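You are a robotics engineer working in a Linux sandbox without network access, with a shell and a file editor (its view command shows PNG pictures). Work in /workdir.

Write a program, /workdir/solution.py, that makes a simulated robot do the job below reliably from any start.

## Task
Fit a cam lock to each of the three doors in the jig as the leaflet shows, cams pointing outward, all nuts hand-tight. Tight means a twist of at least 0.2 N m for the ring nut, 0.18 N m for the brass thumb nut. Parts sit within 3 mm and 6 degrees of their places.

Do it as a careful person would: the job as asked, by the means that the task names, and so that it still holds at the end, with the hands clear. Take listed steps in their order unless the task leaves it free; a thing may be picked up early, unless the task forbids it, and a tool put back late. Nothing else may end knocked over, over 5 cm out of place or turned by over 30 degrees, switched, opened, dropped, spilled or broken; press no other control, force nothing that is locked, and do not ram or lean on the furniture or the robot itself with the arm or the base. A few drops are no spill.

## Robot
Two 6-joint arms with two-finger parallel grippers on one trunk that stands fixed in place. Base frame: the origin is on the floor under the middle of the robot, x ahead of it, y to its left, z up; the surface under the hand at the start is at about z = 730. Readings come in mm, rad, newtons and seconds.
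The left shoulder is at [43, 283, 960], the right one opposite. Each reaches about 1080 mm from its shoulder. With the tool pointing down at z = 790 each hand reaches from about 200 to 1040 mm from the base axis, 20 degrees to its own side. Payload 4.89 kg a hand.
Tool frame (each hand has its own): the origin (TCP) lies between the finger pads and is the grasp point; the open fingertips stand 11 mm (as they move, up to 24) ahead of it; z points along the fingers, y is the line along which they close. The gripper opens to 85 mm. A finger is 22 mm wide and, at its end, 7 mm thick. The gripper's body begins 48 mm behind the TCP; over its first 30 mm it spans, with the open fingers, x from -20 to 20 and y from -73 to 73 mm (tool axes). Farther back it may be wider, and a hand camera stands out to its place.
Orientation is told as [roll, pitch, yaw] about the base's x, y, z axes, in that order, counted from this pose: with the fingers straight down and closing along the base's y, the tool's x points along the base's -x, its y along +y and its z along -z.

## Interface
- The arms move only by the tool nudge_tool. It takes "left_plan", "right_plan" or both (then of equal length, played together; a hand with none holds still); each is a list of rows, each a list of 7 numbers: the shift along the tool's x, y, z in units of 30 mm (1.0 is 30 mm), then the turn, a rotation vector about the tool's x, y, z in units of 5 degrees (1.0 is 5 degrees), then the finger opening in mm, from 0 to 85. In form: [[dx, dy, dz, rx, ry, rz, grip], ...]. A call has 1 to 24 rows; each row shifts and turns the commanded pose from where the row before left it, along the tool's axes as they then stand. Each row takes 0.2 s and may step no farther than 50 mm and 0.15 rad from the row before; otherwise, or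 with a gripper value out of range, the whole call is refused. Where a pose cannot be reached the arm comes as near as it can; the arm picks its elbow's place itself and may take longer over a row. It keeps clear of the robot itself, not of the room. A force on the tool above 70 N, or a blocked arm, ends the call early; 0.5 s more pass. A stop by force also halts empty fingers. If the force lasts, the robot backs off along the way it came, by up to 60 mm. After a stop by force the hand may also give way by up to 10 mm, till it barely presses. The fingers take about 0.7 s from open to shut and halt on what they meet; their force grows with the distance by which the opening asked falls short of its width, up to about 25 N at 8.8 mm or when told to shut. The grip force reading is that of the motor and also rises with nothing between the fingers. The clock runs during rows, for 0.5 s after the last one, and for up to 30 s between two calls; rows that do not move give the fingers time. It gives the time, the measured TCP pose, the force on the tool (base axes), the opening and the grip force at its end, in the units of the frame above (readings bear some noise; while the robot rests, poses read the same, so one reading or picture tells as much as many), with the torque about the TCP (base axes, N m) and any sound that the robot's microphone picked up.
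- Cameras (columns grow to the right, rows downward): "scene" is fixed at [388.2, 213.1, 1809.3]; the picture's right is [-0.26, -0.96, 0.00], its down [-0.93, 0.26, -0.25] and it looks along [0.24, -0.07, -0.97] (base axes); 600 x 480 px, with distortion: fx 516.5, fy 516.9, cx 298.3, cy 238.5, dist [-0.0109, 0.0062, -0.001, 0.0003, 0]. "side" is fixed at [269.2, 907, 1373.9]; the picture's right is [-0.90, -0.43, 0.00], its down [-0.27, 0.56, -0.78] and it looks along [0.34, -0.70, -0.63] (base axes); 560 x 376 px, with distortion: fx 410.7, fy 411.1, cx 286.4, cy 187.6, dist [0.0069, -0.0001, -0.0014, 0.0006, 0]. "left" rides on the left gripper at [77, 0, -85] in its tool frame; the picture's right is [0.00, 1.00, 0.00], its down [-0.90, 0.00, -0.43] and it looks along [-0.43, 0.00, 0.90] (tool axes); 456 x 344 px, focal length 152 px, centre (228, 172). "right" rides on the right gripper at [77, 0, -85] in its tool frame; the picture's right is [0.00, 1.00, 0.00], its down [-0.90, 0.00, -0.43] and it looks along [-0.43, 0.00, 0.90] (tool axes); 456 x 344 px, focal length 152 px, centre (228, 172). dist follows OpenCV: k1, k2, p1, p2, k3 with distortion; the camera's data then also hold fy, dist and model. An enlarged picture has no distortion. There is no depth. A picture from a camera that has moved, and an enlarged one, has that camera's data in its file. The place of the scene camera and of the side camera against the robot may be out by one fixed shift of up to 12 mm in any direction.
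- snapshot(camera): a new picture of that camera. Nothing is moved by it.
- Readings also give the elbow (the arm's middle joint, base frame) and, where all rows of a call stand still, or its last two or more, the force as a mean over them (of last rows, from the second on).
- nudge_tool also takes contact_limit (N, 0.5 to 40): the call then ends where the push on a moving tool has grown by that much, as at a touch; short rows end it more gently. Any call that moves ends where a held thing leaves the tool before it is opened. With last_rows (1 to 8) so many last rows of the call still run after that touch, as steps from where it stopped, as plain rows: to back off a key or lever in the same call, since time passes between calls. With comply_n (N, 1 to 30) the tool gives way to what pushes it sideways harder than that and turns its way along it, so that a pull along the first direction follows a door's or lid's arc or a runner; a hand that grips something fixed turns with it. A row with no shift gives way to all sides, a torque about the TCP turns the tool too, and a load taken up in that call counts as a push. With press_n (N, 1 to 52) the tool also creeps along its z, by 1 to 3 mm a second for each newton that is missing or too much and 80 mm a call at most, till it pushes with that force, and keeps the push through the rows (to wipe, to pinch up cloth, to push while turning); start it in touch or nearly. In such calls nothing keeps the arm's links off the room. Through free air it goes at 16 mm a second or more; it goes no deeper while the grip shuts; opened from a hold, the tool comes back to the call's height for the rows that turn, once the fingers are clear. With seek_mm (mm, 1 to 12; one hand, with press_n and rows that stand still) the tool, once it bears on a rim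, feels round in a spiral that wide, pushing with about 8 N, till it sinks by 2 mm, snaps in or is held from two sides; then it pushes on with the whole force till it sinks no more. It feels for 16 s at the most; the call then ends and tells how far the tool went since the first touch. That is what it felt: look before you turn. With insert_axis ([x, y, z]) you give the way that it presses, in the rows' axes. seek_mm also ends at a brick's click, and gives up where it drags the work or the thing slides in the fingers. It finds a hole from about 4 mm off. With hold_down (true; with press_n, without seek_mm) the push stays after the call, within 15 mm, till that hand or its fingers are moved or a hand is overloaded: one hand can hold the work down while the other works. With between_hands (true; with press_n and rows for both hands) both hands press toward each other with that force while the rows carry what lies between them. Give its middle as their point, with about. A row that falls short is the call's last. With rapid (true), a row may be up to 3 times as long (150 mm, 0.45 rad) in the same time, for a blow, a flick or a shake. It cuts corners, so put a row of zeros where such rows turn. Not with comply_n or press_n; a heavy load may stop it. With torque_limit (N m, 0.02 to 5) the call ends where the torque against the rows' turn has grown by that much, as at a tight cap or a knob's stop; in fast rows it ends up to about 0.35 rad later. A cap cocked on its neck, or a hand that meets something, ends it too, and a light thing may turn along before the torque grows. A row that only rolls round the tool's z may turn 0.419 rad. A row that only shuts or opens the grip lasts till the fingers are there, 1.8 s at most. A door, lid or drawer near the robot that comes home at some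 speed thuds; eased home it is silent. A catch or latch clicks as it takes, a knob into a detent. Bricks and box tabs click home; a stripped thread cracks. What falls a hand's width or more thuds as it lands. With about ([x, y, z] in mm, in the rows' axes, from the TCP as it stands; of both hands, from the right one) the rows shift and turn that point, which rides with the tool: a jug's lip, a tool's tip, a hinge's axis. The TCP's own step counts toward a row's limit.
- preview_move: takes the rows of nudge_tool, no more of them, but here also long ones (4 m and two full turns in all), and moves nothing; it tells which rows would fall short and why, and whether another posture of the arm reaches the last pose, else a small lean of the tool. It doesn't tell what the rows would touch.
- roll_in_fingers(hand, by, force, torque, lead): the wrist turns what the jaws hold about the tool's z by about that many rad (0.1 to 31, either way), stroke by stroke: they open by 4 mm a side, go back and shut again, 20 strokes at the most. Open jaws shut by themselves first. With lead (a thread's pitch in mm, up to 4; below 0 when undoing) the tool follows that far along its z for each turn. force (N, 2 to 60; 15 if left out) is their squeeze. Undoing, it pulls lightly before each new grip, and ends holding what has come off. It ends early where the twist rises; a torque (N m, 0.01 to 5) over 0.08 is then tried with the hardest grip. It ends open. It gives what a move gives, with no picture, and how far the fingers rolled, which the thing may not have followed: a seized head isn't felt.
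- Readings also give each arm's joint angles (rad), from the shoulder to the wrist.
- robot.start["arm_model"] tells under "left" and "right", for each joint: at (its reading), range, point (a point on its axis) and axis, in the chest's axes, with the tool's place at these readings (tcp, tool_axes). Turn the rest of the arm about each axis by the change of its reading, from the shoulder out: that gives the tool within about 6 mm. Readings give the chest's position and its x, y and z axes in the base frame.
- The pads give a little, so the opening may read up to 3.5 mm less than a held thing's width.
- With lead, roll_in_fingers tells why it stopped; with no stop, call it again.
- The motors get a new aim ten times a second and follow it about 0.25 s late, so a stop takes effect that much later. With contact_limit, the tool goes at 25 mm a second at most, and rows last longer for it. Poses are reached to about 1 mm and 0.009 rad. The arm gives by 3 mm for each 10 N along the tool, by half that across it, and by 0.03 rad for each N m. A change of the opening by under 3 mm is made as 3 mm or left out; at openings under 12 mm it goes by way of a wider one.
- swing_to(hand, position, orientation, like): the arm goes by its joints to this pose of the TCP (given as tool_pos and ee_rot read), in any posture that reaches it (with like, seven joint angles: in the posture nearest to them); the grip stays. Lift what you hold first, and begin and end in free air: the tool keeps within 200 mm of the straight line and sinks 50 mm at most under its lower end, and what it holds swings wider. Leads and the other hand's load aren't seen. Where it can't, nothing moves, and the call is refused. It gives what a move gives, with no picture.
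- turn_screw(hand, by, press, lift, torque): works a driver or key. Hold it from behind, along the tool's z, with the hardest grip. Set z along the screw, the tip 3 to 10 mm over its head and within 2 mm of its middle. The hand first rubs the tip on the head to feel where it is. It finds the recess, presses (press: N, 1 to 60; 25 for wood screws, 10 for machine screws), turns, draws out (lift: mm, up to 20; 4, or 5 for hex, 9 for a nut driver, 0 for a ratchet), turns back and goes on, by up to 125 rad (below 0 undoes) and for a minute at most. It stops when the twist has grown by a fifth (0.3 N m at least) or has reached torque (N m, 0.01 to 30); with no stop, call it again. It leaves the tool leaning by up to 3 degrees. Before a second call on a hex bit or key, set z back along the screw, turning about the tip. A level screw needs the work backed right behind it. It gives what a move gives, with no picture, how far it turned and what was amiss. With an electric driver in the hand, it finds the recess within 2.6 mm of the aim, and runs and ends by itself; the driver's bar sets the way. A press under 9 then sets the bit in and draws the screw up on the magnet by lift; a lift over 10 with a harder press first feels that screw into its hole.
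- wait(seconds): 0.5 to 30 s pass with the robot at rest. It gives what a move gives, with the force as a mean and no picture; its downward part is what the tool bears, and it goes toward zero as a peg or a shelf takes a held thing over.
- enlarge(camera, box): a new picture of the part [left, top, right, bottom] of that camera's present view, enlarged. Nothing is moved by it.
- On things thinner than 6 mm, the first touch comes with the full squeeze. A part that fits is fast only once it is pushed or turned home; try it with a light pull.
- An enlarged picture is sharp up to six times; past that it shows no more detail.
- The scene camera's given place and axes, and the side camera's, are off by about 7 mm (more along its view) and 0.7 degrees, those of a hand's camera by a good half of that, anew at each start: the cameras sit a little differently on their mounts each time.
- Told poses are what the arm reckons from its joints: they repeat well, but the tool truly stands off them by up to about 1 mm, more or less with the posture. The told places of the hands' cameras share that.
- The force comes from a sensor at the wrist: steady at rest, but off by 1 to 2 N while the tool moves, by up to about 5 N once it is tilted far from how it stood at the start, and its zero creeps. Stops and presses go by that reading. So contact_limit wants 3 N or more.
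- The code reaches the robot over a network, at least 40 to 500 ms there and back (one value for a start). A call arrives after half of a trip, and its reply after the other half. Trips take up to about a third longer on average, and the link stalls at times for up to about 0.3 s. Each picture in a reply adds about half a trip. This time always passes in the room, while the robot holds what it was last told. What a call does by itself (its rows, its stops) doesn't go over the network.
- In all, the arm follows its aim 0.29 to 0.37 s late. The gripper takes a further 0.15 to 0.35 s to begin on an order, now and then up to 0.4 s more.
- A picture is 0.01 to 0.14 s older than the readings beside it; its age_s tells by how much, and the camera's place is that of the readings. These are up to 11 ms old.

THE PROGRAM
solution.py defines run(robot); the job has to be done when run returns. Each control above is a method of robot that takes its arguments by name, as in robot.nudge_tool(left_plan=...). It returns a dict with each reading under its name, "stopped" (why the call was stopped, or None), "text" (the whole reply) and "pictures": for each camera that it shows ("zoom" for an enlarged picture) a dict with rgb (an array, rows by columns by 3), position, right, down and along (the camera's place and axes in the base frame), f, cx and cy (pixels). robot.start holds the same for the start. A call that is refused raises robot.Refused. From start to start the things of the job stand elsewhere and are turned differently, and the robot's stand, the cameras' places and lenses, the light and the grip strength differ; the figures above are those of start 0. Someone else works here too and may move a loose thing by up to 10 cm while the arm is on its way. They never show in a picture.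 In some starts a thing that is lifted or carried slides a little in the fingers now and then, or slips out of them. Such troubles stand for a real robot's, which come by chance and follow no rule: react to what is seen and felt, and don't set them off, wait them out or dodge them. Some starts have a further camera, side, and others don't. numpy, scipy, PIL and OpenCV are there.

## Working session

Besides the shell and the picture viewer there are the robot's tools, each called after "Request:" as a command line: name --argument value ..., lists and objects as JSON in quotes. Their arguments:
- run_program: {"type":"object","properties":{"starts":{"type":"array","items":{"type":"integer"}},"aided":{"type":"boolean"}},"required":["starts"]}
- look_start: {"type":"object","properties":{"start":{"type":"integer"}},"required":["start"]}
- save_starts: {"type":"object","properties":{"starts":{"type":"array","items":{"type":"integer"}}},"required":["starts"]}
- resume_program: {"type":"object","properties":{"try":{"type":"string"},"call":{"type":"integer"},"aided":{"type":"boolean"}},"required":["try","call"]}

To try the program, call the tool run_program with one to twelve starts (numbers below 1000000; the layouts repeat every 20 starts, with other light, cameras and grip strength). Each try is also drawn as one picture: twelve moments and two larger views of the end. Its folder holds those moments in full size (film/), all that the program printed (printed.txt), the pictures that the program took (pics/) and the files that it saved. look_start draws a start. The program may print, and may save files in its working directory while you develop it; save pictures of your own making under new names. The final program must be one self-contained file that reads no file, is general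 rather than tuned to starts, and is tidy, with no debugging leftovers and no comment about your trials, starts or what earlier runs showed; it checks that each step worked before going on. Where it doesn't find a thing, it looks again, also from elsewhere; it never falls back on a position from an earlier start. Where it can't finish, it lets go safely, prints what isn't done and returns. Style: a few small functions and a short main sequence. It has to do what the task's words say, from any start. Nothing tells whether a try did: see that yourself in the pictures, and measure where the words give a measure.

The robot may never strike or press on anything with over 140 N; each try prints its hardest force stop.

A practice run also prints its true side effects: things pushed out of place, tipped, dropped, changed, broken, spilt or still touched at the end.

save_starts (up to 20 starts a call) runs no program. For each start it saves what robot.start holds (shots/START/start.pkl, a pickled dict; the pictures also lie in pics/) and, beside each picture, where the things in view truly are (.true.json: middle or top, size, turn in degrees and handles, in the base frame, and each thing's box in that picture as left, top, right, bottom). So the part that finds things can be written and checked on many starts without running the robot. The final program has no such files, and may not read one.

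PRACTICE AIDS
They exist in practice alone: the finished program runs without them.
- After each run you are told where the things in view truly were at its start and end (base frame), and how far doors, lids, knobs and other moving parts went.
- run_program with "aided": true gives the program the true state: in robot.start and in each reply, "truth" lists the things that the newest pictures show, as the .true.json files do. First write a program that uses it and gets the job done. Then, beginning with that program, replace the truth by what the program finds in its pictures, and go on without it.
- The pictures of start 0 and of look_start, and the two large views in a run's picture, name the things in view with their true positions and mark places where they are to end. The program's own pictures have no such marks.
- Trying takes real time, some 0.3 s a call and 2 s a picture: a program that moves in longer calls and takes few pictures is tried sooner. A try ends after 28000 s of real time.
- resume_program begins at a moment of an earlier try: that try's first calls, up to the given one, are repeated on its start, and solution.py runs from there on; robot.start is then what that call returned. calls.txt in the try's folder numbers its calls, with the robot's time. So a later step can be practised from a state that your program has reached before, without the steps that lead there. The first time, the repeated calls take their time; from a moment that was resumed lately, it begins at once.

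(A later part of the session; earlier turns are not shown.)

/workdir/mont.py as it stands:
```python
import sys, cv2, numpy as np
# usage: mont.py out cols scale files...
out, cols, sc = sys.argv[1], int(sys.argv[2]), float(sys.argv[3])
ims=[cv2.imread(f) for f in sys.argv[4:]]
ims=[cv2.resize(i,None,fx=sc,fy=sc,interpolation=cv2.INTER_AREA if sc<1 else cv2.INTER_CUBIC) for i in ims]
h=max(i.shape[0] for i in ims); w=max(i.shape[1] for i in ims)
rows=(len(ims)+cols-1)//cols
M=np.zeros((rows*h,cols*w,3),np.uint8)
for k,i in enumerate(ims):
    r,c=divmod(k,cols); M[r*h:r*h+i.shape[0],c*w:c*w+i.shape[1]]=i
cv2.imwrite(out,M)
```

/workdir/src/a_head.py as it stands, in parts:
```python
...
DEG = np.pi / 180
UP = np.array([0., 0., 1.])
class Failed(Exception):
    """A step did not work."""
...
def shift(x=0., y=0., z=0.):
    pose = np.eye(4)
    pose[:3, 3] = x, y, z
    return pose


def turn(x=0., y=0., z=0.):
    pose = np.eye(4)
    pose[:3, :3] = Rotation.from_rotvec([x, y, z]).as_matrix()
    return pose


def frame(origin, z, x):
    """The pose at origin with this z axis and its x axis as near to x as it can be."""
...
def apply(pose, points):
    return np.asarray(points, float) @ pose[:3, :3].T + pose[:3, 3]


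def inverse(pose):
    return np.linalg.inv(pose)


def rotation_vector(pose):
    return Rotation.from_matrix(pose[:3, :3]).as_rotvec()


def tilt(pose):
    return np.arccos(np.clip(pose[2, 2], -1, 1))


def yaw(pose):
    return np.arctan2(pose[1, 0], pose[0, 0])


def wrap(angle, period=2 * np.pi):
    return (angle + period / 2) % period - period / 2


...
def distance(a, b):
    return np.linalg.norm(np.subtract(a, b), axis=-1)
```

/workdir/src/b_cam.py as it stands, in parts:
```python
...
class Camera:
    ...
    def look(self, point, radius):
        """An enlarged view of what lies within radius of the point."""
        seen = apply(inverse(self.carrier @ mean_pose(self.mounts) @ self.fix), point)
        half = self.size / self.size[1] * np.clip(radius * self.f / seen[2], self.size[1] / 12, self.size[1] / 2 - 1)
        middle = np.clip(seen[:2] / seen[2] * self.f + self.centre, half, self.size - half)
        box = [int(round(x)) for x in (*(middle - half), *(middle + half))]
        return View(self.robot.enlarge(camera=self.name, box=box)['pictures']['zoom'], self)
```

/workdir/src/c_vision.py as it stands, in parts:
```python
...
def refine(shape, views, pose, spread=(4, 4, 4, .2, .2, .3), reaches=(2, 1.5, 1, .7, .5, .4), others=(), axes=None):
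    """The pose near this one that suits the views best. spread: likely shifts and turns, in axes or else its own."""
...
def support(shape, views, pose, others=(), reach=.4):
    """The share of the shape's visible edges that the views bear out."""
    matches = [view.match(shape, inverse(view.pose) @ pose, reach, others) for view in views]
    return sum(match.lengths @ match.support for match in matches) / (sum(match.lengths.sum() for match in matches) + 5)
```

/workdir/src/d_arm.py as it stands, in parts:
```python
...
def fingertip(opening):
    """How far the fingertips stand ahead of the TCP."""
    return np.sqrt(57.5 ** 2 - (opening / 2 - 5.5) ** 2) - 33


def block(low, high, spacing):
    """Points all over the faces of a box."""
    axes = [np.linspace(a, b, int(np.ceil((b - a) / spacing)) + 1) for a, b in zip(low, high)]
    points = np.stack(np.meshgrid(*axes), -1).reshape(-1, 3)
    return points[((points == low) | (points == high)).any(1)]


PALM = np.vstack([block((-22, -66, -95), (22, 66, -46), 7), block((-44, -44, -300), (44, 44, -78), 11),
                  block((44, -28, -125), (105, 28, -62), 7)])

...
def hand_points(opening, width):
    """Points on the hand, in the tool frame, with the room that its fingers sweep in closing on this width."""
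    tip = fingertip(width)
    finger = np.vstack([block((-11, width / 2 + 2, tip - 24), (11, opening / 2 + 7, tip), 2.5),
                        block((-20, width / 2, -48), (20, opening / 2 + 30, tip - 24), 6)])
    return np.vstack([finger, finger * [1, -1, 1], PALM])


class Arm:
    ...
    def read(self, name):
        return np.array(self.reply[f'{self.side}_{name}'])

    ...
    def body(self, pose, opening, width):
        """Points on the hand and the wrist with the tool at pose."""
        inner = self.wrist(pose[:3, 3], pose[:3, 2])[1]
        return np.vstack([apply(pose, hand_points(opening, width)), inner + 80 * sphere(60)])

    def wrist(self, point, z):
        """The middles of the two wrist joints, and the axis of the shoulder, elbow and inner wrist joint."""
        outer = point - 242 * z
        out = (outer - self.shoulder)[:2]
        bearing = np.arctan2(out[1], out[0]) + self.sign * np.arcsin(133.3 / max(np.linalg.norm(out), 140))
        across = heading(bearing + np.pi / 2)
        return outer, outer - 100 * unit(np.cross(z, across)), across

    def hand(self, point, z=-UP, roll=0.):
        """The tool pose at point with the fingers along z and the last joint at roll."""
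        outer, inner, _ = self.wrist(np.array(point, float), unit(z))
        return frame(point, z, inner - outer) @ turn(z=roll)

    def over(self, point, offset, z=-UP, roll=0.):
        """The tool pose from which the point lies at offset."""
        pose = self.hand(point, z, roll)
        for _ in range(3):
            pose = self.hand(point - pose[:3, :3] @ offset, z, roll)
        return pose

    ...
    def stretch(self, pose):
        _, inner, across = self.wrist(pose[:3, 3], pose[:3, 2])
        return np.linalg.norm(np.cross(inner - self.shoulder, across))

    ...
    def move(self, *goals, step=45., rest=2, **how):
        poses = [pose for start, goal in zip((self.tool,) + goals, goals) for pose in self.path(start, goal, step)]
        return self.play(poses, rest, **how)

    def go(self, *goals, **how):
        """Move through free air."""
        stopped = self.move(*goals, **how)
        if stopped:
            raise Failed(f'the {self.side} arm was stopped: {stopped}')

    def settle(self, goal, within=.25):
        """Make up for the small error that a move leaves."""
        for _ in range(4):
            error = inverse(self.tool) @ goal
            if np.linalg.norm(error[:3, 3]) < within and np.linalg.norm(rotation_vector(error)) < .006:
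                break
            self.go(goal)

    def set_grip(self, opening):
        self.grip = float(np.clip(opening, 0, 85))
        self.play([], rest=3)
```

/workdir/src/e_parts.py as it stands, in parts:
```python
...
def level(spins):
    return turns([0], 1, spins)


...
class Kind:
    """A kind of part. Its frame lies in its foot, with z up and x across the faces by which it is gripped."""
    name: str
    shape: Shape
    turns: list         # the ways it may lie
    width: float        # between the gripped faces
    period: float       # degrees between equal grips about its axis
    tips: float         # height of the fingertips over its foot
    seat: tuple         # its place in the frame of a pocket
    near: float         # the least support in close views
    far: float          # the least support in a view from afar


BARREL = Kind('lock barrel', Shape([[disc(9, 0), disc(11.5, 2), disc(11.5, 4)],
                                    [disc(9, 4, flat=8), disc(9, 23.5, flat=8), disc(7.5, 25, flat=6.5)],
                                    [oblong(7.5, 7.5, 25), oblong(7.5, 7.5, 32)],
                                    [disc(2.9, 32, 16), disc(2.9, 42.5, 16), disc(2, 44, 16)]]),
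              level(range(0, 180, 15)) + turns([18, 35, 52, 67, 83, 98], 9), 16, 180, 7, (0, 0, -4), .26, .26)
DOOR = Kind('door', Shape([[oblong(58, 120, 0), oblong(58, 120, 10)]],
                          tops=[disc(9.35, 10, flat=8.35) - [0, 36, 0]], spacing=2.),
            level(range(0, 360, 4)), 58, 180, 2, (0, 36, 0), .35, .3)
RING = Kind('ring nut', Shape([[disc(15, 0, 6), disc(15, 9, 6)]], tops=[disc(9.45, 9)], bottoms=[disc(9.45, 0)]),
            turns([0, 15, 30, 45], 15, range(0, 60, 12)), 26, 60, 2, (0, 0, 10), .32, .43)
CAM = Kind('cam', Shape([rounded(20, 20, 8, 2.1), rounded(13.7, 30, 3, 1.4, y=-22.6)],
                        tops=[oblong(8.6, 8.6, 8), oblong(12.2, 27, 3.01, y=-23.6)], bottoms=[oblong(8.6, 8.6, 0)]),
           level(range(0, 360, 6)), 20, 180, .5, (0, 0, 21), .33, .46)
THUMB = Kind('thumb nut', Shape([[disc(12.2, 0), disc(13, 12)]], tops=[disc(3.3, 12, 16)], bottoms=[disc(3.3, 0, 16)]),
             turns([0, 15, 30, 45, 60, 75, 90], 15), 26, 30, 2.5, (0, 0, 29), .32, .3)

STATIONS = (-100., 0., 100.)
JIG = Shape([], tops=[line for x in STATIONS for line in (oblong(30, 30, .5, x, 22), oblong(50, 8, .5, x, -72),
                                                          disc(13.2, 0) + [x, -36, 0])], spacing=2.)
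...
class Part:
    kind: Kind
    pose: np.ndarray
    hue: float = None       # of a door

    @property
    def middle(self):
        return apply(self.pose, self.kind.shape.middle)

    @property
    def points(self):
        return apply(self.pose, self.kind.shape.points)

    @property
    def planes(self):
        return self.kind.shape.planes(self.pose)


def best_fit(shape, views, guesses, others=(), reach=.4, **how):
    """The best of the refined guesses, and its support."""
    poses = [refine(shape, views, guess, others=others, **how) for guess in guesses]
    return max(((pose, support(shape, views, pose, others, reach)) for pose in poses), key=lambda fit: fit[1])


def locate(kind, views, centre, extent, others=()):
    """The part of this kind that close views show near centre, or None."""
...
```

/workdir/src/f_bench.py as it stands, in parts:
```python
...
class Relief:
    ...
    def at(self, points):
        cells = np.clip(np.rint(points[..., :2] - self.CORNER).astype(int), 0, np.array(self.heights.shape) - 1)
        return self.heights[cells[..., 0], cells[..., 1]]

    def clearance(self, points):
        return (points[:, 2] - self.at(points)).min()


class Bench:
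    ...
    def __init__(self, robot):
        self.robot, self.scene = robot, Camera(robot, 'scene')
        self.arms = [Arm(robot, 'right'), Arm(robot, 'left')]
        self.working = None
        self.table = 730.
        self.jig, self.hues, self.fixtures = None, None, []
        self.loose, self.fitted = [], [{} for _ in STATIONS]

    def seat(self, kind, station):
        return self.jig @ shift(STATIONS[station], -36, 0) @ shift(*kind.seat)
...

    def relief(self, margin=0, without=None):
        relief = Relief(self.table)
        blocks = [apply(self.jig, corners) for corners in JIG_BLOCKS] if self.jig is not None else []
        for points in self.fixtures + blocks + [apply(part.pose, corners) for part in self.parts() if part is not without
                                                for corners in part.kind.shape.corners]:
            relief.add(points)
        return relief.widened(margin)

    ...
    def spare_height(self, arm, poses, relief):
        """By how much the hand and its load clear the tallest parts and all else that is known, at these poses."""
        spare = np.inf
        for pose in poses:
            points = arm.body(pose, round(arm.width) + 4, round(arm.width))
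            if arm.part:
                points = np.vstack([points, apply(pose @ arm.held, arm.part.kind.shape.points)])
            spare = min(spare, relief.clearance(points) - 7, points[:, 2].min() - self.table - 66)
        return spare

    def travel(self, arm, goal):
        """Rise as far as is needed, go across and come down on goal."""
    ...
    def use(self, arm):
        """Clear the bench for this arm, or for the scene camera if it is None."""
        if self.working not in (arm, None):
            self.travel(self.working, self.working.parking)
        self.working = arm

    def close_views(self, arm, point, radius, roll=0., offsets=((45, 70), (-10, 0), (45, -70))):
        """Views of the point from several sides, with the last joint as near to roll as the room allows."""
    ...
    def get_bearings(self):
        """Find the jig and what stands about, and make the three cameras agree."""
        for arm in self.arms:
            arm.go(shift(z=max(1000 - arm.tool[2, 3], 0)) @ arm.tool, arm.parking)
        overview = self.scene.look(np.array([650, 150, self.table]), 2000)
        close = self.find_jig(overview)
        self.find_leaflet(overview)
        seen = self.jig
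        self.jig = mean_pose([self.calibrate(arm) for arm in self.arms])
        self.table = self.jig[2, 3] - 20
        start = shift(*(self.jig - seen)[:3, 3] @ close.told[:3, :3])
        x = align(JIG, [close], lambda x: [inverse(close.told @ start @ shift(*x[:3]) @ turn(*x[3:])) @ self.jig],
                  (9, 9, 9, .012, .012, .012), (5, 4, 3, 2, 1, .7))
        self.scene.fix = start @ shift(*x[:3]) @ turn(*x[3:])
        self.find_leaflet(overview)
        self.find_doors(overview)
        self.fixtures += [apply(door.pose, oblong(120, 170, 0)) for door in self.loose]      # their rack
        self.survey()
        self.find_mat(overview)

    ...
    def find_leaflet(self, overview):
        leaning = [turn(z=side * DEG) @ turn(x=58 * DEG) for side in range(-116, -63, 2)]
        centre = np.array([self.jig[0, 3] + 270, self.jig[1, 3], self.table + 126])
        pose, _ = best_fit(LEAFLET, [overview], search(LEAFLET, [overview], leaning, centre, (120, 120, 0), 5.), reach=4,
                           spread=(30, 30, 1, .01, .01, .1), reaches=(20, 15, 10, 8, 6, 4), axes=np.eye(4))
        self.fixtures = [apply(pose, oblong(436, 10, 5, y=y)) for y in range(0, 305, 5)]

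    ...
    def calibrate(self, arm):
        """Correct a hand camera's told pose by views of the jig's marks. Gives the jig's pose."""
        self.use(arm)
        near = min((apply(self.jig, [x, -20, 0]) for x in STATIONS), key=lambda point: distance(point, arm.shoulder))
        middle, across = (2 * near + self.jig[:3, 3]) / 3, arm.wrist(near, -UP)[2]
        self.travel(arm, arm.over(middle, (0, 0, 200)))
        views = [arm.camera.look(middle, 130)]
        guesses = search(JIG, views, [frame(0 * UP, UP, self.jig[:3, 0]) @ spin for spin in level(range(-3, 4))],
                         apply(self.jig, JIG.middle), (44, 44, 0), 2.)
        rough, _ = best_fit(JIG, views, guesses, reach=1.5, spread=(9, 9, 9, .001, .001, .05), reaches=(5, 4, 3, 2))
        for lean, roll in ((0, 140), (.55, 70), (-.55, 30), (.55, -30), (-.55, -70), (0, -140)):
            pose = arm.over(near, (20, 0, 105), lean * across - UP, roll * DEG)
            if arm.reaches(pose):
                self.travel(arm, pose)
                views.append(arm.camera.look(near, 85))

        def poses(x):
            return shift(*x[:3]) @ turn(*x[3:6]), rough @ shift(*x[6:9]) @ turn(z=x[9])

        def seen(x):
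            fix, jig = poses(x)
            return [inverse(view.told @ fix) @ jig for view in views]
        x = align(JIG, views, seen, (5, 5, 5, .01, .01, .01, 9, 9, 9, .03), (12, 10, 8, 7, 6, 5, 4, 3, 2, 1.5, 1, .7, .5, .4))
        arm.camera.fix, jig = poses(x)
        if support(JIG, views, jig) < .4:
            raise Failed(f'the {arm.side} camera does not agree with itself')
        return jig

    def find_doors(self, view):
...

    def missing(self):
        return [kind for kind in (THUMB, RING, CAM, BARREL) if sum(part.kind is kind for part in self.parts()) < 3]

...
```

View /workdir/tmp/m.png

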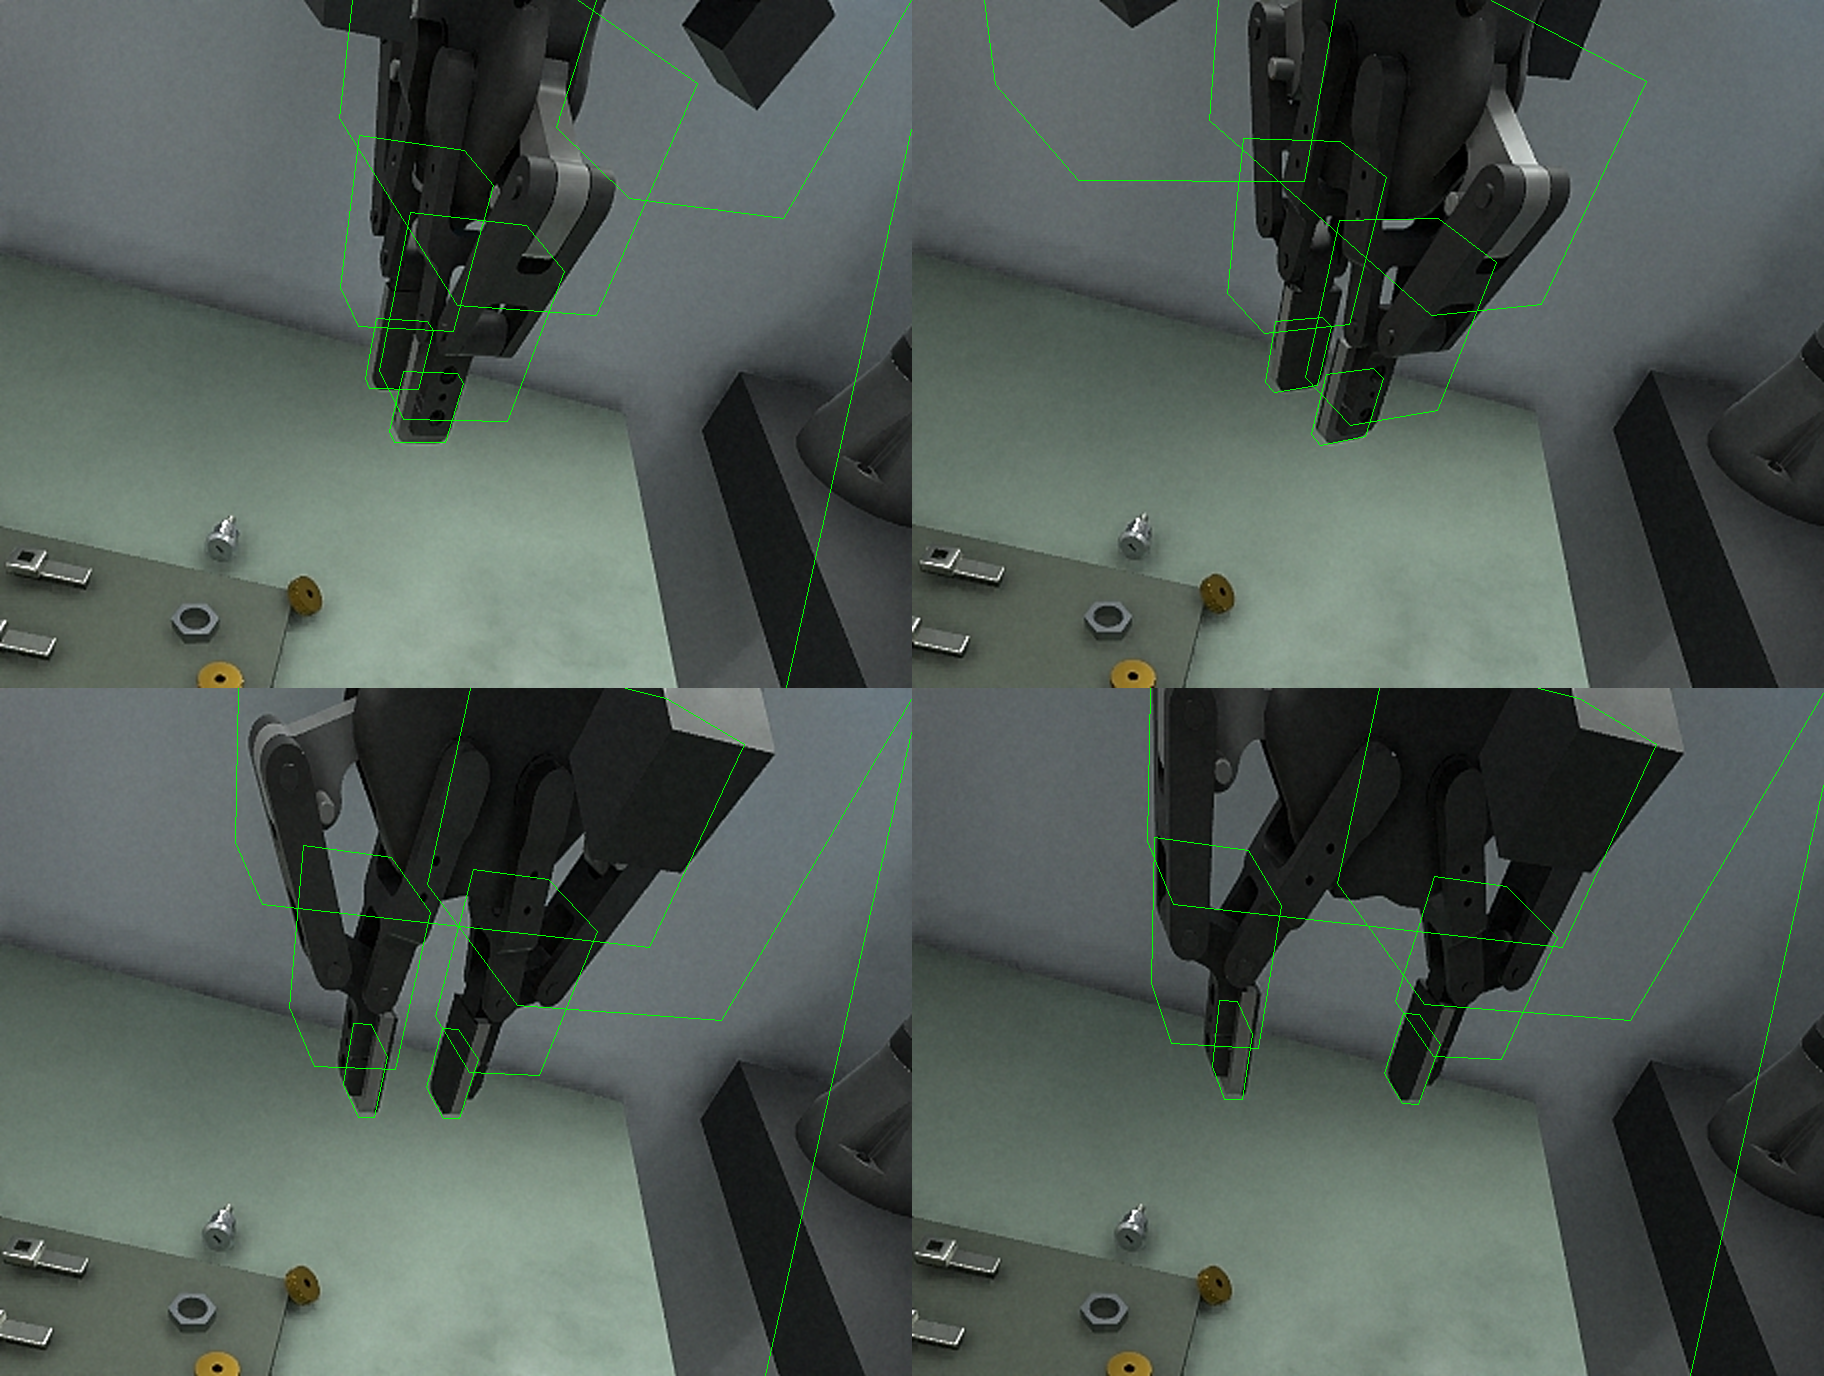

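```bash
cd /workdir && ls runs/012_start62/pics | tail -32 | tr '\n' ' '; ls runs/012_start70/pics | tr '\n' ' '; cat runs/012_start62/pics/$(ls runs/012_start62/pics | grep json | tail -1)
```

```text
036_zoom.json 036_zoom.png 039_zoom.json 039_zoom.png 041_zoom.json 041_zoom.png 044_zoom.json 044_zoom.png 045_zoom.json 045_zoom.png 046_zoom.json 046_zoom.png 047_zoom.json 047_zoom.png 050_zoom.json 050_zoom.png 051_zoom.json 051_zoom.png 052_zoom.json 052_zoom.png 053_zoom.json 053_zoom.png 055_scene.json 055_scene.png 064_zoom.json 064_zoom.png 069_zoom.json 069_zoom.png 074_zoom.json 074_zoom.png 079_zoom.json 079_zoom.png 000_left.json 000_left.png 000_right.json 000_right.png 000_scene.json 000_scene.png 000_side.json 000_side.png 004_zoom.json 004_zoom.png 005_zoom.json 005_zoom.png 008_zoom.json 008_zoom.png 011_zoom.json 011_zoom.png 013_zoom.json 013_zoom.png 016_zoom.json 016_zoom.png 018_zoom.json 018_zoom.png 021_zoom.json 021_zoom.png 023_zoom.json 023_zoom.png 029_zoom.json 029_zoom.png 032_zoom.json 032_zoom.png 034_zoom.json 034_zoom.png 037_zoom.json 037_zoom.png 039_zoom.json 039_zoom.png 042_zoom.json 042_zoom.png 044_zoom.json 044_zoom.png 045_zoom.json 045_zoom.png 046_zoom.json 046_zoom.png 047_zoom.json 047_zoom.png 050_zoom.json 050_zoom.png 051_zoom.json 051_zoom.png 052_zoom.json 052_zoom.png 053_zoom.json 053_zoom.png 054_zoom.json 054_zoom.png 056_zoom.json 056_zoom.png 057_scene.json 057_scene.png 066_zoom.json 066_zoom.png 071_zoom.json 071_zoom.png 076_zoom.json 076_zoom.png 081_zoom.json 081_zoom.png {"position": [516.3, 163.0, 1068.5], "right": [-0.9748, -0.1147, 0.1912], "down": [-0.2012, 0.8225, -0.532], "along": [-0.0962, -0.5571, -0.8248], "f": 329.9, "cx": 184.7, "cy": 372.1, "age_s": 0.023}
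```

```bash
cd /workdir && python3 mont.py tmp/m.png 4 0.62 runs/012_start62/pics/{004,044,045,046,047,050,051,052}_zoom.png runs/012_start70/pics/{004,044,045,046,047,050,051,052}_zoom.png; python3 -c "
import cv2;print(cv2.imread('tmp/m.png').shape)"
```

```text
(1188, 1488, 3)
```

View /workdir/tmp/m.png

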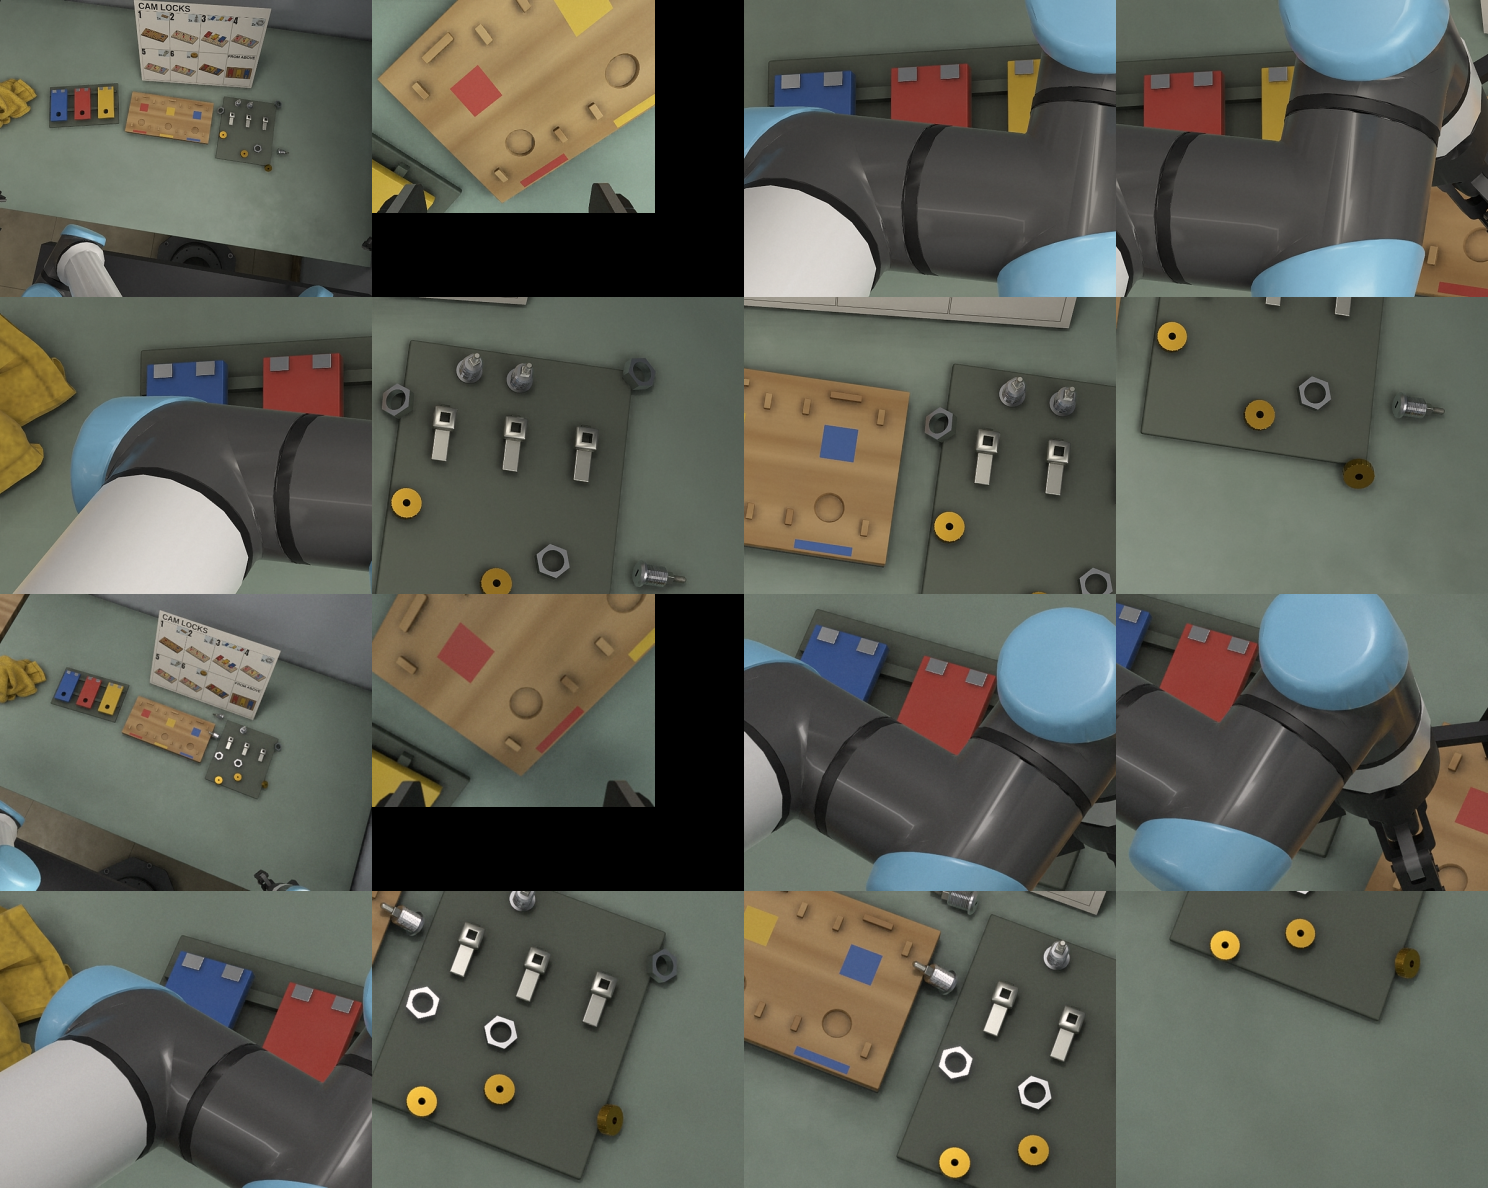

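```bash
cd /workdir
tail -22 runs/007_start11/out.txt | cut -c1-330; echo; tail -12 runs/008_start11/out.txt | cut -c1-250; grep -n "roll_in" -B3 -A3 runs/007_start11/solution.py | tail -30 | cut -c1-220
```

```text
     ["stopped in row 9 (left hand): the force on the tool changed by as much as was asked; the commanded pose now lies on the row's line, as far along as the tool got"]
rest 21.6 [600.8 250.4 782. ] [-0.004 -0.005  0.068] F [1.8 0.5 1.5] T [ 0.01 -0.14 -0.02] w 15.8 41.9 None
down 30.6 [572.7 477.1 768.9] [ 0.005  0.002 -0.152] F [0.2 0.2 0.5] T [-0.02  0.03  0.  ] w 74.2 0.0 None
grip 34.2 [572.6 477.  769. ] [ 0.005  0.001 -0.156] F [0.4 0.  3. ] T [-0.11  0.04 -0.01] w 58.0 41.6 None
lifted 36.0 [572.5 477.3 861.3] [ 0.005  0.001 -0.156] F [-0.1 -0.1 -0.6] T [ 0.03 -0.03 -0.02] w 58.0 41.9 None
above 39.7 [634.8 252.4 796.9] [0.005 0.005 0.063] F [0.  0.  0.5] T [-0.01  0.01 -0.01] w 58.0 42.0 None
door set 44.3 [635.3 252.9 773.3] [0.005 0.005 0.065] F [-0.6 -0.2  1.6] T [ 0.06 -0.06  0.03] w 58.0 41.9 stopped in row 20 (left hand): the force on the tool changed by as much as was asked; the commanded pose now lies on the row's line, as far along as the tool got
     ["stopped in row 20 (left hand): the force on the tool changed by as much as was asked; the commanded pose now lies on the row's line, as far along as the tool got"]
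rest 45.7 [635.4 252.9 773.3] [0.005 0.005 0.063] F [-0.1  0.   0.8] T [0.01 0.   0.01] w 58.0 42.0 None
down 55.5 [579.  -62.2 764. ] [-0.003 -0.002 -0.14 ] F [-0.4  0.4  0.6] T [-0.07 -0.06  0.  ] w 42.1 0.0 None
grip 58.4 [579.  -62.2 764. ] [-0.003 -0.004 -0.14 ] F [-0.3  0.2  0.5] T [-0.04 -0.06  0.  ] w 25.9 41.8 None
lifted 60.2 [579.2 -62.2 860.1] [-0.005 -0.002 -0.14 ] F [-0.2  0.1 -0.6] T [ 0.01 -0.03  0.  ] w 25.9 42.2 None
above 64.3 [599.4 250.  801.6] [0.002 0.    0.067] F [0. 0. 1.] T [ 0.01  0.01 -0.01] w 25.9 41.8 None
ring set 66.4 [599.6 250.5 795. ] [0.002 0.    0.067] F [0.  0.5 1.1] T [0.01 0.   0.  ] w 25.9 41.8 stopped in row 7 (left hand): the force on the tool changed by as much as was asked; the commanded pose now lies on the row's line, as far along as the tool got
     ["stopped in row 7 (left hand): the force on the tool changed by as much as was asked; the commanded pose now lies on the row's line, as far along as the tool got"]
rest 67.8 [599.6 250.5 795. ] [0.002 0.    0.067] F [-0.1  0.5  0.9] T [-0.01 -0.01 -0.01] w 25.9 41.8 None
roll 134.8 [601.6 250.6 791.4] [-0.007 -0.01  -2.716] F [-0.1  0.1  0.2] T [-0.01  0.   -0.02] w 39.2 0.2 None
     ['fingers rolled: 18.5', 'strokes: 7']
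roll 199.7 [602.1 250.4 788.1] [-0.011 -0.002 -2.712] F [0.3 0.7 0.2] T [-0.1   0.03 -0.02] w 39.2 0.1 None
     ['fingers rolled: 15.708', 'strokes: 6']
roll 236.0 [602.  251.3 787.7] [ 0.001  0.004 -0.398] F [-0.3  0.9  0.5] T [-0.1  -0.04 -0.03] w 39.2 0.1 the twist at the wrist rose to the torque asked for
     ['fingers rolled: 3.473', 'strokes: 4', 'stopped: the twist at the wrist rose to the torque asked for']

grip square 243.2 [601.4 251.9 796.1] [ 0.002  0.004 -0.157] F [0.  0.6 0.5] T [-0.05 -0.03  0.01] w 7.9 41.3 None
turn 244.8 [601.4 251.  796.1] [ 0.     0.004 -0.113] F [-0.5 -1.4  0.5] T [-0.12 -0.06 -0.2 ] w 7.9 41.6 None
turn 246.4 [601.3 250.8 796.1] [ 0.     0.004 -0.068] F [-0.7  0.   0.7] T [-0.01 -0.03 -0.35] w 8.3 41.7 None
turn 248.0 [601.4 250.7 796.1] [ 0.     0.004 -0.016] F [0.1 0.2 0.1] T [-0.01  0.   -0.35] w 8.6 41.3 None
turn 249.5 [601.1 250.9 796.2] [-0.003  0.003  0.037] F [ 0.3 -2.3  0.3] T [-0.11  0.   -0.33] w 9.4 41.9 None
turn 251.1 [601.4 250.9 796.2] [-0.004  0.005  0.091] F [-2.4 -1.1  0.5] T [-0.07 -0.01 -0.31] w 9.7 41.8 None
turn 252.7 [601.4 250.8 796.2] [-0.002 -0.003  0.146] F [-0.2  0.3  0.7] T [-0.05 -0.02 -0.32] w 9.7 41.5 None
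turn 254.3 [601.1 250.9 796.2] [-0.005 -0.004  0.202] F [ 0.8 -2.3  0.5] T [-0.14  0.04 -0.32] w 10.1 41.8 None
turn 255.8 [601.3 250.7 796.2] [0.002 0.    0.254] F [-2.5 -0.7  0.5] T [-0.06  0.07 -0.3 ] w 10.4 42.0 None
turn 257.4 [601.1 250.9 796.3] [-0.002  0.     0.3  ] F [-0.1 -2.7  0.4] T [-0.12 -0.03 -0.27] w 10.4 42.0 None
turn 259.0 [601.4 250.9 796.3] [-0.002  0.003  0.358] F [-2.2 -1.   0.7] T [-0.07  0.04 -0.23] w 10.8 41.7 None
81-    L.move([*P[:2],860],down(Y)); L.move([*P[:2],771+2+tip(26)+5],rest=2); L.show('above'); L.zoom(jig(-100,-36,20),40)
82-    L.move(L.ap-[0,0,15],step=1.5,contact_limit=4); L.show('ring set',True); L.move(rest=2); L.show('rest');L.zoom(jig(-100,-36,20),40)
83-    for i in range(3):
84:        L.r=robot.roll_in_fingers(hand='left',by=20,lead=1.5,torque=0.3); L.sync(); L.show('roll',True); L.zoom(jig(-100,-36,20),40)
85-    dump()
```

```bash
cd /workdir && python3 - <<'E'
p='src/d_arm.py'; s=open(p).read()
s=s.replace("""PALM = np.vstack([block((-22, -66, -95), (22, 66, -46), 7), block((-44, -44, -300), (44, 44, -78), 11),
                  block((44, -28, -125), (105, 28, -62), 7)])""","""PALM = np.vstack([block((-22, -68, -95), (22, 68, -46), 7), block((-44, -44, -300), (44, 44, -72), 11),
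                  block((44, -22, -125), (102, 22, -64), 7)])""")
s=s.replace("""    finger = np.vstack([block((-11, width / 2 + 2, tip - 24), (11, opening / 2 + 7, tip), 2.5),
                        block((-20, width / 2, -48), (20, opening / 2 + 30, tip - 24), 6)])""","""    finger = np.vstack([block((-11, width / 2 + 2, tip - 32), (11, opening / 2 + 7, tip), 2.5),
                        block((-8, opening / 2 + 7, tip - 32), (8, opening / 2 + 13, tip - 7), 3),
                        block((-20, width / 2, -48), (20, opening / 2 + 32, tip - 32), 6)])""")
s=s.replace("""        if stopped:
            raise Failed(f'the {self.side} arm was stopped: {stopped}')
""","""        if stopped or distance(self.tool[:3, 3], goals[-1][:3, 3]) > 8:
            raise Failed(f'the {self.side} arm did not get there: {stopped or "out of reach"}')
""")
open(p,'w').write(s)

p='src/e_parts.py'; s=open(p).read()
s=s.replace("""    tips: float         # height of the fingertips over its foot
""","""    tips: float         # height of the fingertips over its foot
    symmetry: int       # degrees between the ways in which it fits its seat
""")
s=s.replace("16, 180, 7, (0, 0, -4)","16, 180, 7, 180, (0, 0, -4)").replace("58, 180, 2, (0, 36, 0)","58, 180, 2, 360, (0, 36, 0)")
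s=s.replace("26, 60, 2, (0, 0, 10)","26, 60, 2, 15, (0, 0, 10)").replace("20, 180, .5, (0, 0, 21)","20, 180, .5, 360, (0, 0, 21)").replace("26, 30, 2.5, (0, 0, 29)","26, 15, 2.5, 15, (0, 0, 29)")
s=s.replace("    period: float ","    period: int   ")
open(p,'w').write(s)

p='src/f_bench.py'; s=open(p).read()
s=s.replace("points = arm.body(pose, round(arm.width) + 4, round(arm.width))","points = arm.body(pose, round(max(arm.width, arm.grip)) + 2, 16)")
s=s.replace("""        self.find_leaflet(overview)
        self.find_doors(overview)
""","""        self.find_leaflet(overview)
        self.use(None)
        self.find_doors(overview)
""")
s=s.replace("arm.over(middle, (0, 0, 200))","arm.over(near, (0, 0, 180))")
open(p,'w').write(s)
E
cat > src/g_grasp.py <<'E'


# ---------------------------------------------------------------- picking up and putting down

APPROACH = shift(z=-35)     # from where the hand goes straight for a part


@dataclass
class Grasp:
    tool: np.ndarray        # in the frame of the part
    opening: int
    lean: float             # degrees between the fingers and the part's axis


def plan_grasp(bench, arm, part, period, leans, suits=lambda held: True):
    """The easiest grasp with one of these leans that touches nothing else, or None."""
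    kind, choices = part.kind, []
    for spin, lean in itertools.product(level(range(0, 360, period)), leans):
        sine, cosine = np.sin(lean * DEG), np.cos(lean * DEG)
        tips = spin @ frame((0, 3 * sine, kind.tips + 11 * abs(sine)), np.array([0, sine, -cosine]), np.array([0, cosine, sine]))
        grip = tips @ shift(z=-fingertip(kind.width))
        tool = part.pose @ grip
        slant = np.pi - tilt(tool)
        if slant < 54 * DEG and arm.reaches(tool) and arm.reaches(tool @ APPROACH) and suits(inverse(grip)):
            cost = 2 * slant + abs(sine) + 6 * abs(tool[2, 1]) + abs(arm.roll(tool)) / 3
            choices += [(cost + .7 * slack + (spare < 12) + (margin < 4), margin,
                         Grasp(grip @ shift(z=-slack), kind.width + spare, lean))
                        for slack, spare, margin in itertools.product(range(4), (12, 7), (4, 1))]
    reliefs = {margin: bench.relief(margin, without=part) for margin in (4, 1)}
    for _, margin, grasp in sorted(choices, key=lambda choice: choice[0]):
        if all(reliefs[margin].clearance(arm.body(part.pose @ grasp.tool @ shift(z=-back), grasp.opening, kind.width)) > .7
               for back in (0, 8, 17, 26, 35)):
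            return grasp
    return None


def pick_up(bench, arm, part, grasp, views):
    """Go to the part, see that it is still there, and grip it."""
    kind, others = part.kind, bench.hiding(part)
    arm.grip = grasp.opening
    bench.travel(arm, part.pose @ grasp.tool @ APPROACH)
    view = arm.camera.look(part.middle, kind.shape.radius + 12)
    part.pose = refine(kind.shape, views + [view], part.pose, (1, 1, 1, .02, .02, .02), (1, .7, .5, .4), others)
    if support(kind.shape, [view], part.pose, others) < .6 * kind.near:
        raise Failed(f'the {kind.name} is no longer where it was')
    goal = part.pose @ grasp.tool
    arm.settle(goal @ APPROACH, .5)
    arm.move(goal, step=4, contact_limit=6)
    if distance(arm.tool[:3, 3], goal[:3, 3]) > 3:
        raise Failed(f'something is in the way of the {kind.name}')
    missed = (inverse(arm.tool) @ goal)[:3, 3]
    arm.set_grip(0)
    if not -2 < arm.width - kind.width < 3:
        arm.set_grip(grasp.opening)
        raise Failed(f'the fingers did not close on the {kind.name}')
    bench.loose.remove(part)
    arm.part, arm.held = part, shift(missed[0], 0, missed[2]) @ inverse(grasp.tool)


def check_hold(arm):
    """See whether the part is still in the fingers, and how it sits there."""
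    kind, expected = arm.part.kind, arm.tool @ arm.held
    if arm.width < kind.width - 3:
        raise Failed(f'the {kind.name} slipped out of the fingers')
    middle = apply(expected, kind.shape.middle)
    views = [arm.camera.look(middle, kind.shape.radius + 12)]
    pose, backing = best_fit(kind.shape, views, [expected], spread=(.5, .3, .5, .003, .02, .003),
                             reaches=(1, .7, .5, .4), axes=arm.tool)
    slides = [shift(*middle) @ turn(*arm.tool[:3, 1] * tip * DEG) @ shift(*-middle + arm.tool[:3, :3] @ [x, 0, z]) @ expected
              for x, z, tip in itertools.product((-3, 0, 3), (0, 3, 6), (-12, 0, 12))]
    slid, more = best_fit(kind.shape, views, slides, spread=(3, .3, 3, .003, .15, .003), reaches=(2, 1, .7, .4), axes=arm.tool)
    arm.held = inverse(arm.tool) @ (slid if more > backing + .07 else pose)


def let_go(bench, arm, opening):
    """Open the fingers and draw them back."""
    arm.part = None
    arm.set_grip(opening)
    arm.go(arm.tool @ APPROACH)


def free_places(bench, near):
    """Points on the bare bench that both arms reach with ease, nearest first."""
    relief = bench.relief(48)
    places = [np.array([x, y, bench.table]) for x in range(400, 720, 20) for y in range(-300, 320, 20)]
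    places = [place for place in places if relief.at(place) < bench.table + 1
              and all(arm.stretch(arm.hand(place + 60 * UP)) < 735 for arm in bench.arms)]
    return sorted(places, key=lambda place: distance(place, near))


def put_down(bench, arm, upright=True):
    """Stand the part on the bare bench, or lay it there with its top toward the arm."""
    part, now, relief = arm.part, arm.tool @ arm.held, bench.relief(8)
    rests = level(range(0, 360, 20))
    if not upright:
        rests = [turn(z=np.pi - np.arctan2(now[1, 2], now[0, 2])) @ frame(0 * UP, now[:3, 2], now[:3, 0])]
    for place in free_places(bench, now[:3, 3]):
        goals = [shift(*place - UP * apply(rest, part.kind.shape.points)[:, 2].min()) @ rest @ inverse(arm.held)
                 for rest in rests]
        goals = [goal for goal in goals if all(map(arm.reaches, (goal, shift(z=90) @ goal, goal @ APPROACH)))
                 and all(relief.clearance(arm.body(pose, part.kind.width + 14, part.kind.width)) > -3 * (pose is goal)
                         for pose in (goal, goal @ APPROACH))]
        if goals:
            break
    else:
        raise Failed(f'there is no room for the {part.kind.name}')
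    goal = min(goals, key=lambda goal: np.linalg.norm(rotation_vector(inverse(arm.tool) @ goal))
               + 2 * abs(arm.wrist(goal[:3, 3], goal[:3, 2])[2] @ goal[:3, 2]) + abs(arm.roll(goal)) / 2)
    bench.travel(arm, shift(z=14) @ goal)
    arm.move(shift(z=-8) @ goal, step=2, contact_limit=4)
    part.pose = arm.tool @ arm.held
    bench.loose.append(part)
    let_go(bench, arm, part.kind.width + 14)
E
cat > src/h_fit.py <<'E'


# ---------------------------------------------------------------- fitting the parts

def fitting_pose(arm, kind, seat, held):
    """The tool pose that brings a part, held so, to its seat, or None."""
    poses = [seat @ spin @ inverse(held) for spin in level(range(0, 360, kind.symmetry))]
    return min((pose for pose in poses if arm.reaches(pose) and arm.reaches(shift(z=55) @ pose)),
               key=lambda pose: abs(arm.roll(pose) + 45 * DEG), default=None)


def effort(arm, point):
    return arm.stretch(arm.hand(point + 70 * UP))


def choose(bench, kind, station):
    """The next part for a station, the arm that is to fit it, and the arm that can pick it up."""
    seat = bench.seat(kind, station)[:3, 3]
    parts = [part for part in bench.loose if part.kind is kind and part.hue in (None, bench.hues[station])]
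    if not parts:
        raise Failed(f'no {kind.name} was found')

    def trouble(arm, part):
        return (3 * max(effort(arm, seat) - 760, 0) + max(effort(arm, part.middle) - 750, 0) + 20 * (arm is not bench.working)
                + 20 * (tilt(part.pose) > .4) + part.misses * 15 + effort(arm, part.middle) / 100)
    fitter, part = min(itertools.product(bench.arms, parts), key=lambda pair: trouble(*pair))
    nearest = min(bench.arms, key=lambda arm: effort(arm, part.middle))
    return part, fitter, fitter if effort(fitter, part.middle) < 780 else nearest


def fetch(bench, kind, station):
    """Pick up a part in a grasp in which it can be fitted, standing it up first if need be. Gives the arm."""
    part, fitter, arm = choose(bench, kind, station)
    for _ in range(4):
        views = bench.inspect(arm, part)
        if arm is fitter and (kind is not BARREL or tilt(part.pose) < 10 * DEG):
            grasp = plan_grasp(bench, arm, part, kind.period, [0],
                               lambda held: fitting_pose(arm, kind, bench.seat(kind, station), held) is not None)
            if grasp:
                pick_up(bench, arm, part, grasp, views)
                return arm
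        period = 15 if kind is BARREL and tilt(part.pose) > 10 * DEG else kind.period
        options = [(other, plan_grasp(bench, other, part, period, leans))
                   for leans in (range(-30, 67, 6), range(72, 115, 6)) for other in sorted(bench.arms, key=lambda other: other is not arm)]
        picker, grasp = next((option for option in options if option[1]), (None, None))
        if not grasp:
            part.misses += 1
            raise Failed(f'there is no way to grip the {kind.name}')
        pick_up(bench, picker, part, grasp, views if picker is arm else bench.inspect(picker, part))
        put_down(bench, picker, upright=grasp.lean < 70)
        arm = fitter
    raise Failed(f'the {kind.name} does not stand')


def sight_seat(bench, arm, station):
    """Look past the held part at its station. Gives the part's pose where it enters, and where it ends."""
    kind, stack = arm.part.kind, bench.fitted[station]
    roll = arm.roll(fitting_pose(arm, kind, bench.seat(kind, station), arm.held))
    pocket, on_jig = bench.seat(BARREL, station), kind in (BARREL, DOOR)
    views = bench.close_views(arm, pocket[:3, 3] + (10 if on_jig else 30) * UP, 62 if on_jig else 30, roll, ((35, 65), (35, -65)))
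    jig = bench.jig
    if on_jig:
        jig = refine(JIG, views, jig, (1, 1, 1, .001, .001, .002), (2, 1.5, 1, .7, .5, .4), bench.hiding(None, pocket[:3, 3], 150))
    seat = jig @ inverse(bench.jig) @ bench.seat(kind, station)
    if kind is BARREL:
        return seat, seat
    base = stack[CAM if kind is THUMB else BARREL]
    others = bench.hiding(base)
    base.pose, backing = best_fit(base.kind.shape, views, [base.pose], others, spread=(1, 1, .5, .01, .01, .05),
                                  reaches=(2, 1.5, 1, .7, .5, .4))
    if backing < .7 * base.kind.near:
        raise Failed(f'the {base.kind.name} is not where it was put')
    axis = apply(base.pose, [0, 0, 28 if base.kind is BARREL else 8])
    entry = shift(*(axis - pocket[:3, 3])[:2]) @ bench.seat(kind, station)
    if kind is CAM:
        entry = entry @ turn(z=wrap(yaw(base.pose) - yaw(entry), np.pi))
    return entry, seat if kind is DOOR else entry


def height_over(arm, seat):
    return (arm.tool @ arm.held - seat)[2, 3]


def mount(bench, arm, station):
    """Lower the held part to its seat, or a nut to the start of its thread."""
    kind = arm.part.kind
    entry, seat = sight_seat(bench, arm, station)
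    hover = shift(z=bench.table + 68 - seat[2, 3])
    bench.travel(arm, hover @ fitting_pose(arm, kind, entry, arm.held))
    check_hold(arm)
    first, last = (fitting_pose(arm, kind, pose, arm.held) for pose in (entry, seat))
    if first is None or last is None or np.pi - tilt(last) > 8 * DEG:
        raise Failed(f'the {kind.name} has turned in the fingers')
    arm.settle(hover @ first)
    arm.move(shift(z=12) @ first, shift(z=7) @ last, shift(z=-3) @ last, step=1.5, contact_limit=4)
    return height_over(arm, seat)
E
python3 - <<'E'
p='/workdir/src/f_bench.py'; s=open(p).read()
s=s.replace("""    def relief(self, margin=0""",'''    def hiding(self, part, point=None, within=70):
        """The planes of the other parts near this one, or near a point."""
        point = part.middle if part else point
        return [planes for other in self.parts() if other is not part and distance(other.middle, point) < within
                for planes in other.planes]

    def relief(self, margin=0''')
s=s.replace("""    def missing(self):""",'''    def inspect(self, arm, part):
        """Measure a loose part and its close neighbours with a hand camera. Gives the views."""
        neighbours = [other for other in self.loose if other is not part and DOOR not in (part.kind, other.kind)
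                      and distance(other.points, part.middle).min() < 38]
        views = self.close_views(arm, part.middle, part.kind.shape.radius + (32 if neighbours else 14))
        for thing in [part] + neighbours:
            found = locate(thing.kind, views, thing.middle, (10, 10, 10), self.hiding(thing) if thing is not part else ())
            if found:
                thing.pose = found.pose
            elif thing is part:
                self.loose.remove(part)
                self.empty.append(part.middle)
                raise Failed(f'the {part.kind.name} is not where it was seen')
        return views

    def missing(self):''')
s=s.replace("""        self.loose, self.fitted = [], [{} for _ in STATIONS]
""","""        self.loose, self.fitted = [], [{} for _ in STATIONS]
        self.empty = []         # places where a close look found nothing
""")
open(p,'w').write(s)
p='/workdir/src/e_parts.py'; s=open(p).read()
s=s.replace("""    hue: float = None       # of a door
""","""    hue: float = None       # of a door
    misses: int = 0
""")
open(p,'w').write(s)
E
sed -n 1,60p vt.py | cut -c1-200
```

```text
import sys,time,types,importlib
from ds import *
exec(''.join(open('/workdir/src/'+f).read() for f in('a_head.py','b_cam.py','c_vision.py','d_arm.py','e_parts.py')))
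class Cam:
    def __init__(s,name): s.name,s.fix,s.arm=name,np.eye(4),None
class FakeArm:
    def __init__(s,e): s.tool,s.w=e['tool'],e['w']
    def fingers(s): return []
def views(L,tag,cams,name=None):
    out=[]
    for e in L:
        if e['tag']==tag and (name is None or e['cam']==name):
            c=cams[e['cam']]; c.arm=FakeArm(e) if e['tool'] is not None else None
            v=View(e['pic'],c); v.P=e['P']; out.append(v)
    return out
def draw(v,shape,pose,im=None,col=(0,255,0),others=()):
    im=v.rgb.copy() if im is None else im
    m=v.match(shape,inverse(v.pose)@pose,.4,others)
    for u,s in zip(v.project(apply(pose,m.points)),m.support):
        cv2.circle(im,(int(u[0]*16),int(u[1]*16)),14,col if s>.3 else (255,0,0),-1,cv2.LINE_AA,4)
    return im
def calibrate(V,cam,J):
    def seen(x):
        fix=shift(*x[:3])@turn(*x[3:6]); P=J@shift(*x[6:9])@turn(z=x[9])
        return [inverse(v.told@fix)@P for v in V]
    x=align(JIG,V,seen,[4,4,4,.01,.01,.01,3,3,3,.03],(7,6,5,4,3,2,1.5,1,.7,.5,.4))
    cam.fix=shift(*x[:3])@turn(*x[3:6]); return J@shift(*x[6:9])@turn(z=x[9]),x
FIX=pickle.load(open('/workdir/tmp/fix.pkl','rb'))
def setup(s):
    L=load(s); cams={n:Cam(n) for n in('scene','left','right')}
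    for n in('left','right'): cams[n].fix=FIX[s][n]
    return L,cams,FIX[s]['J']
```

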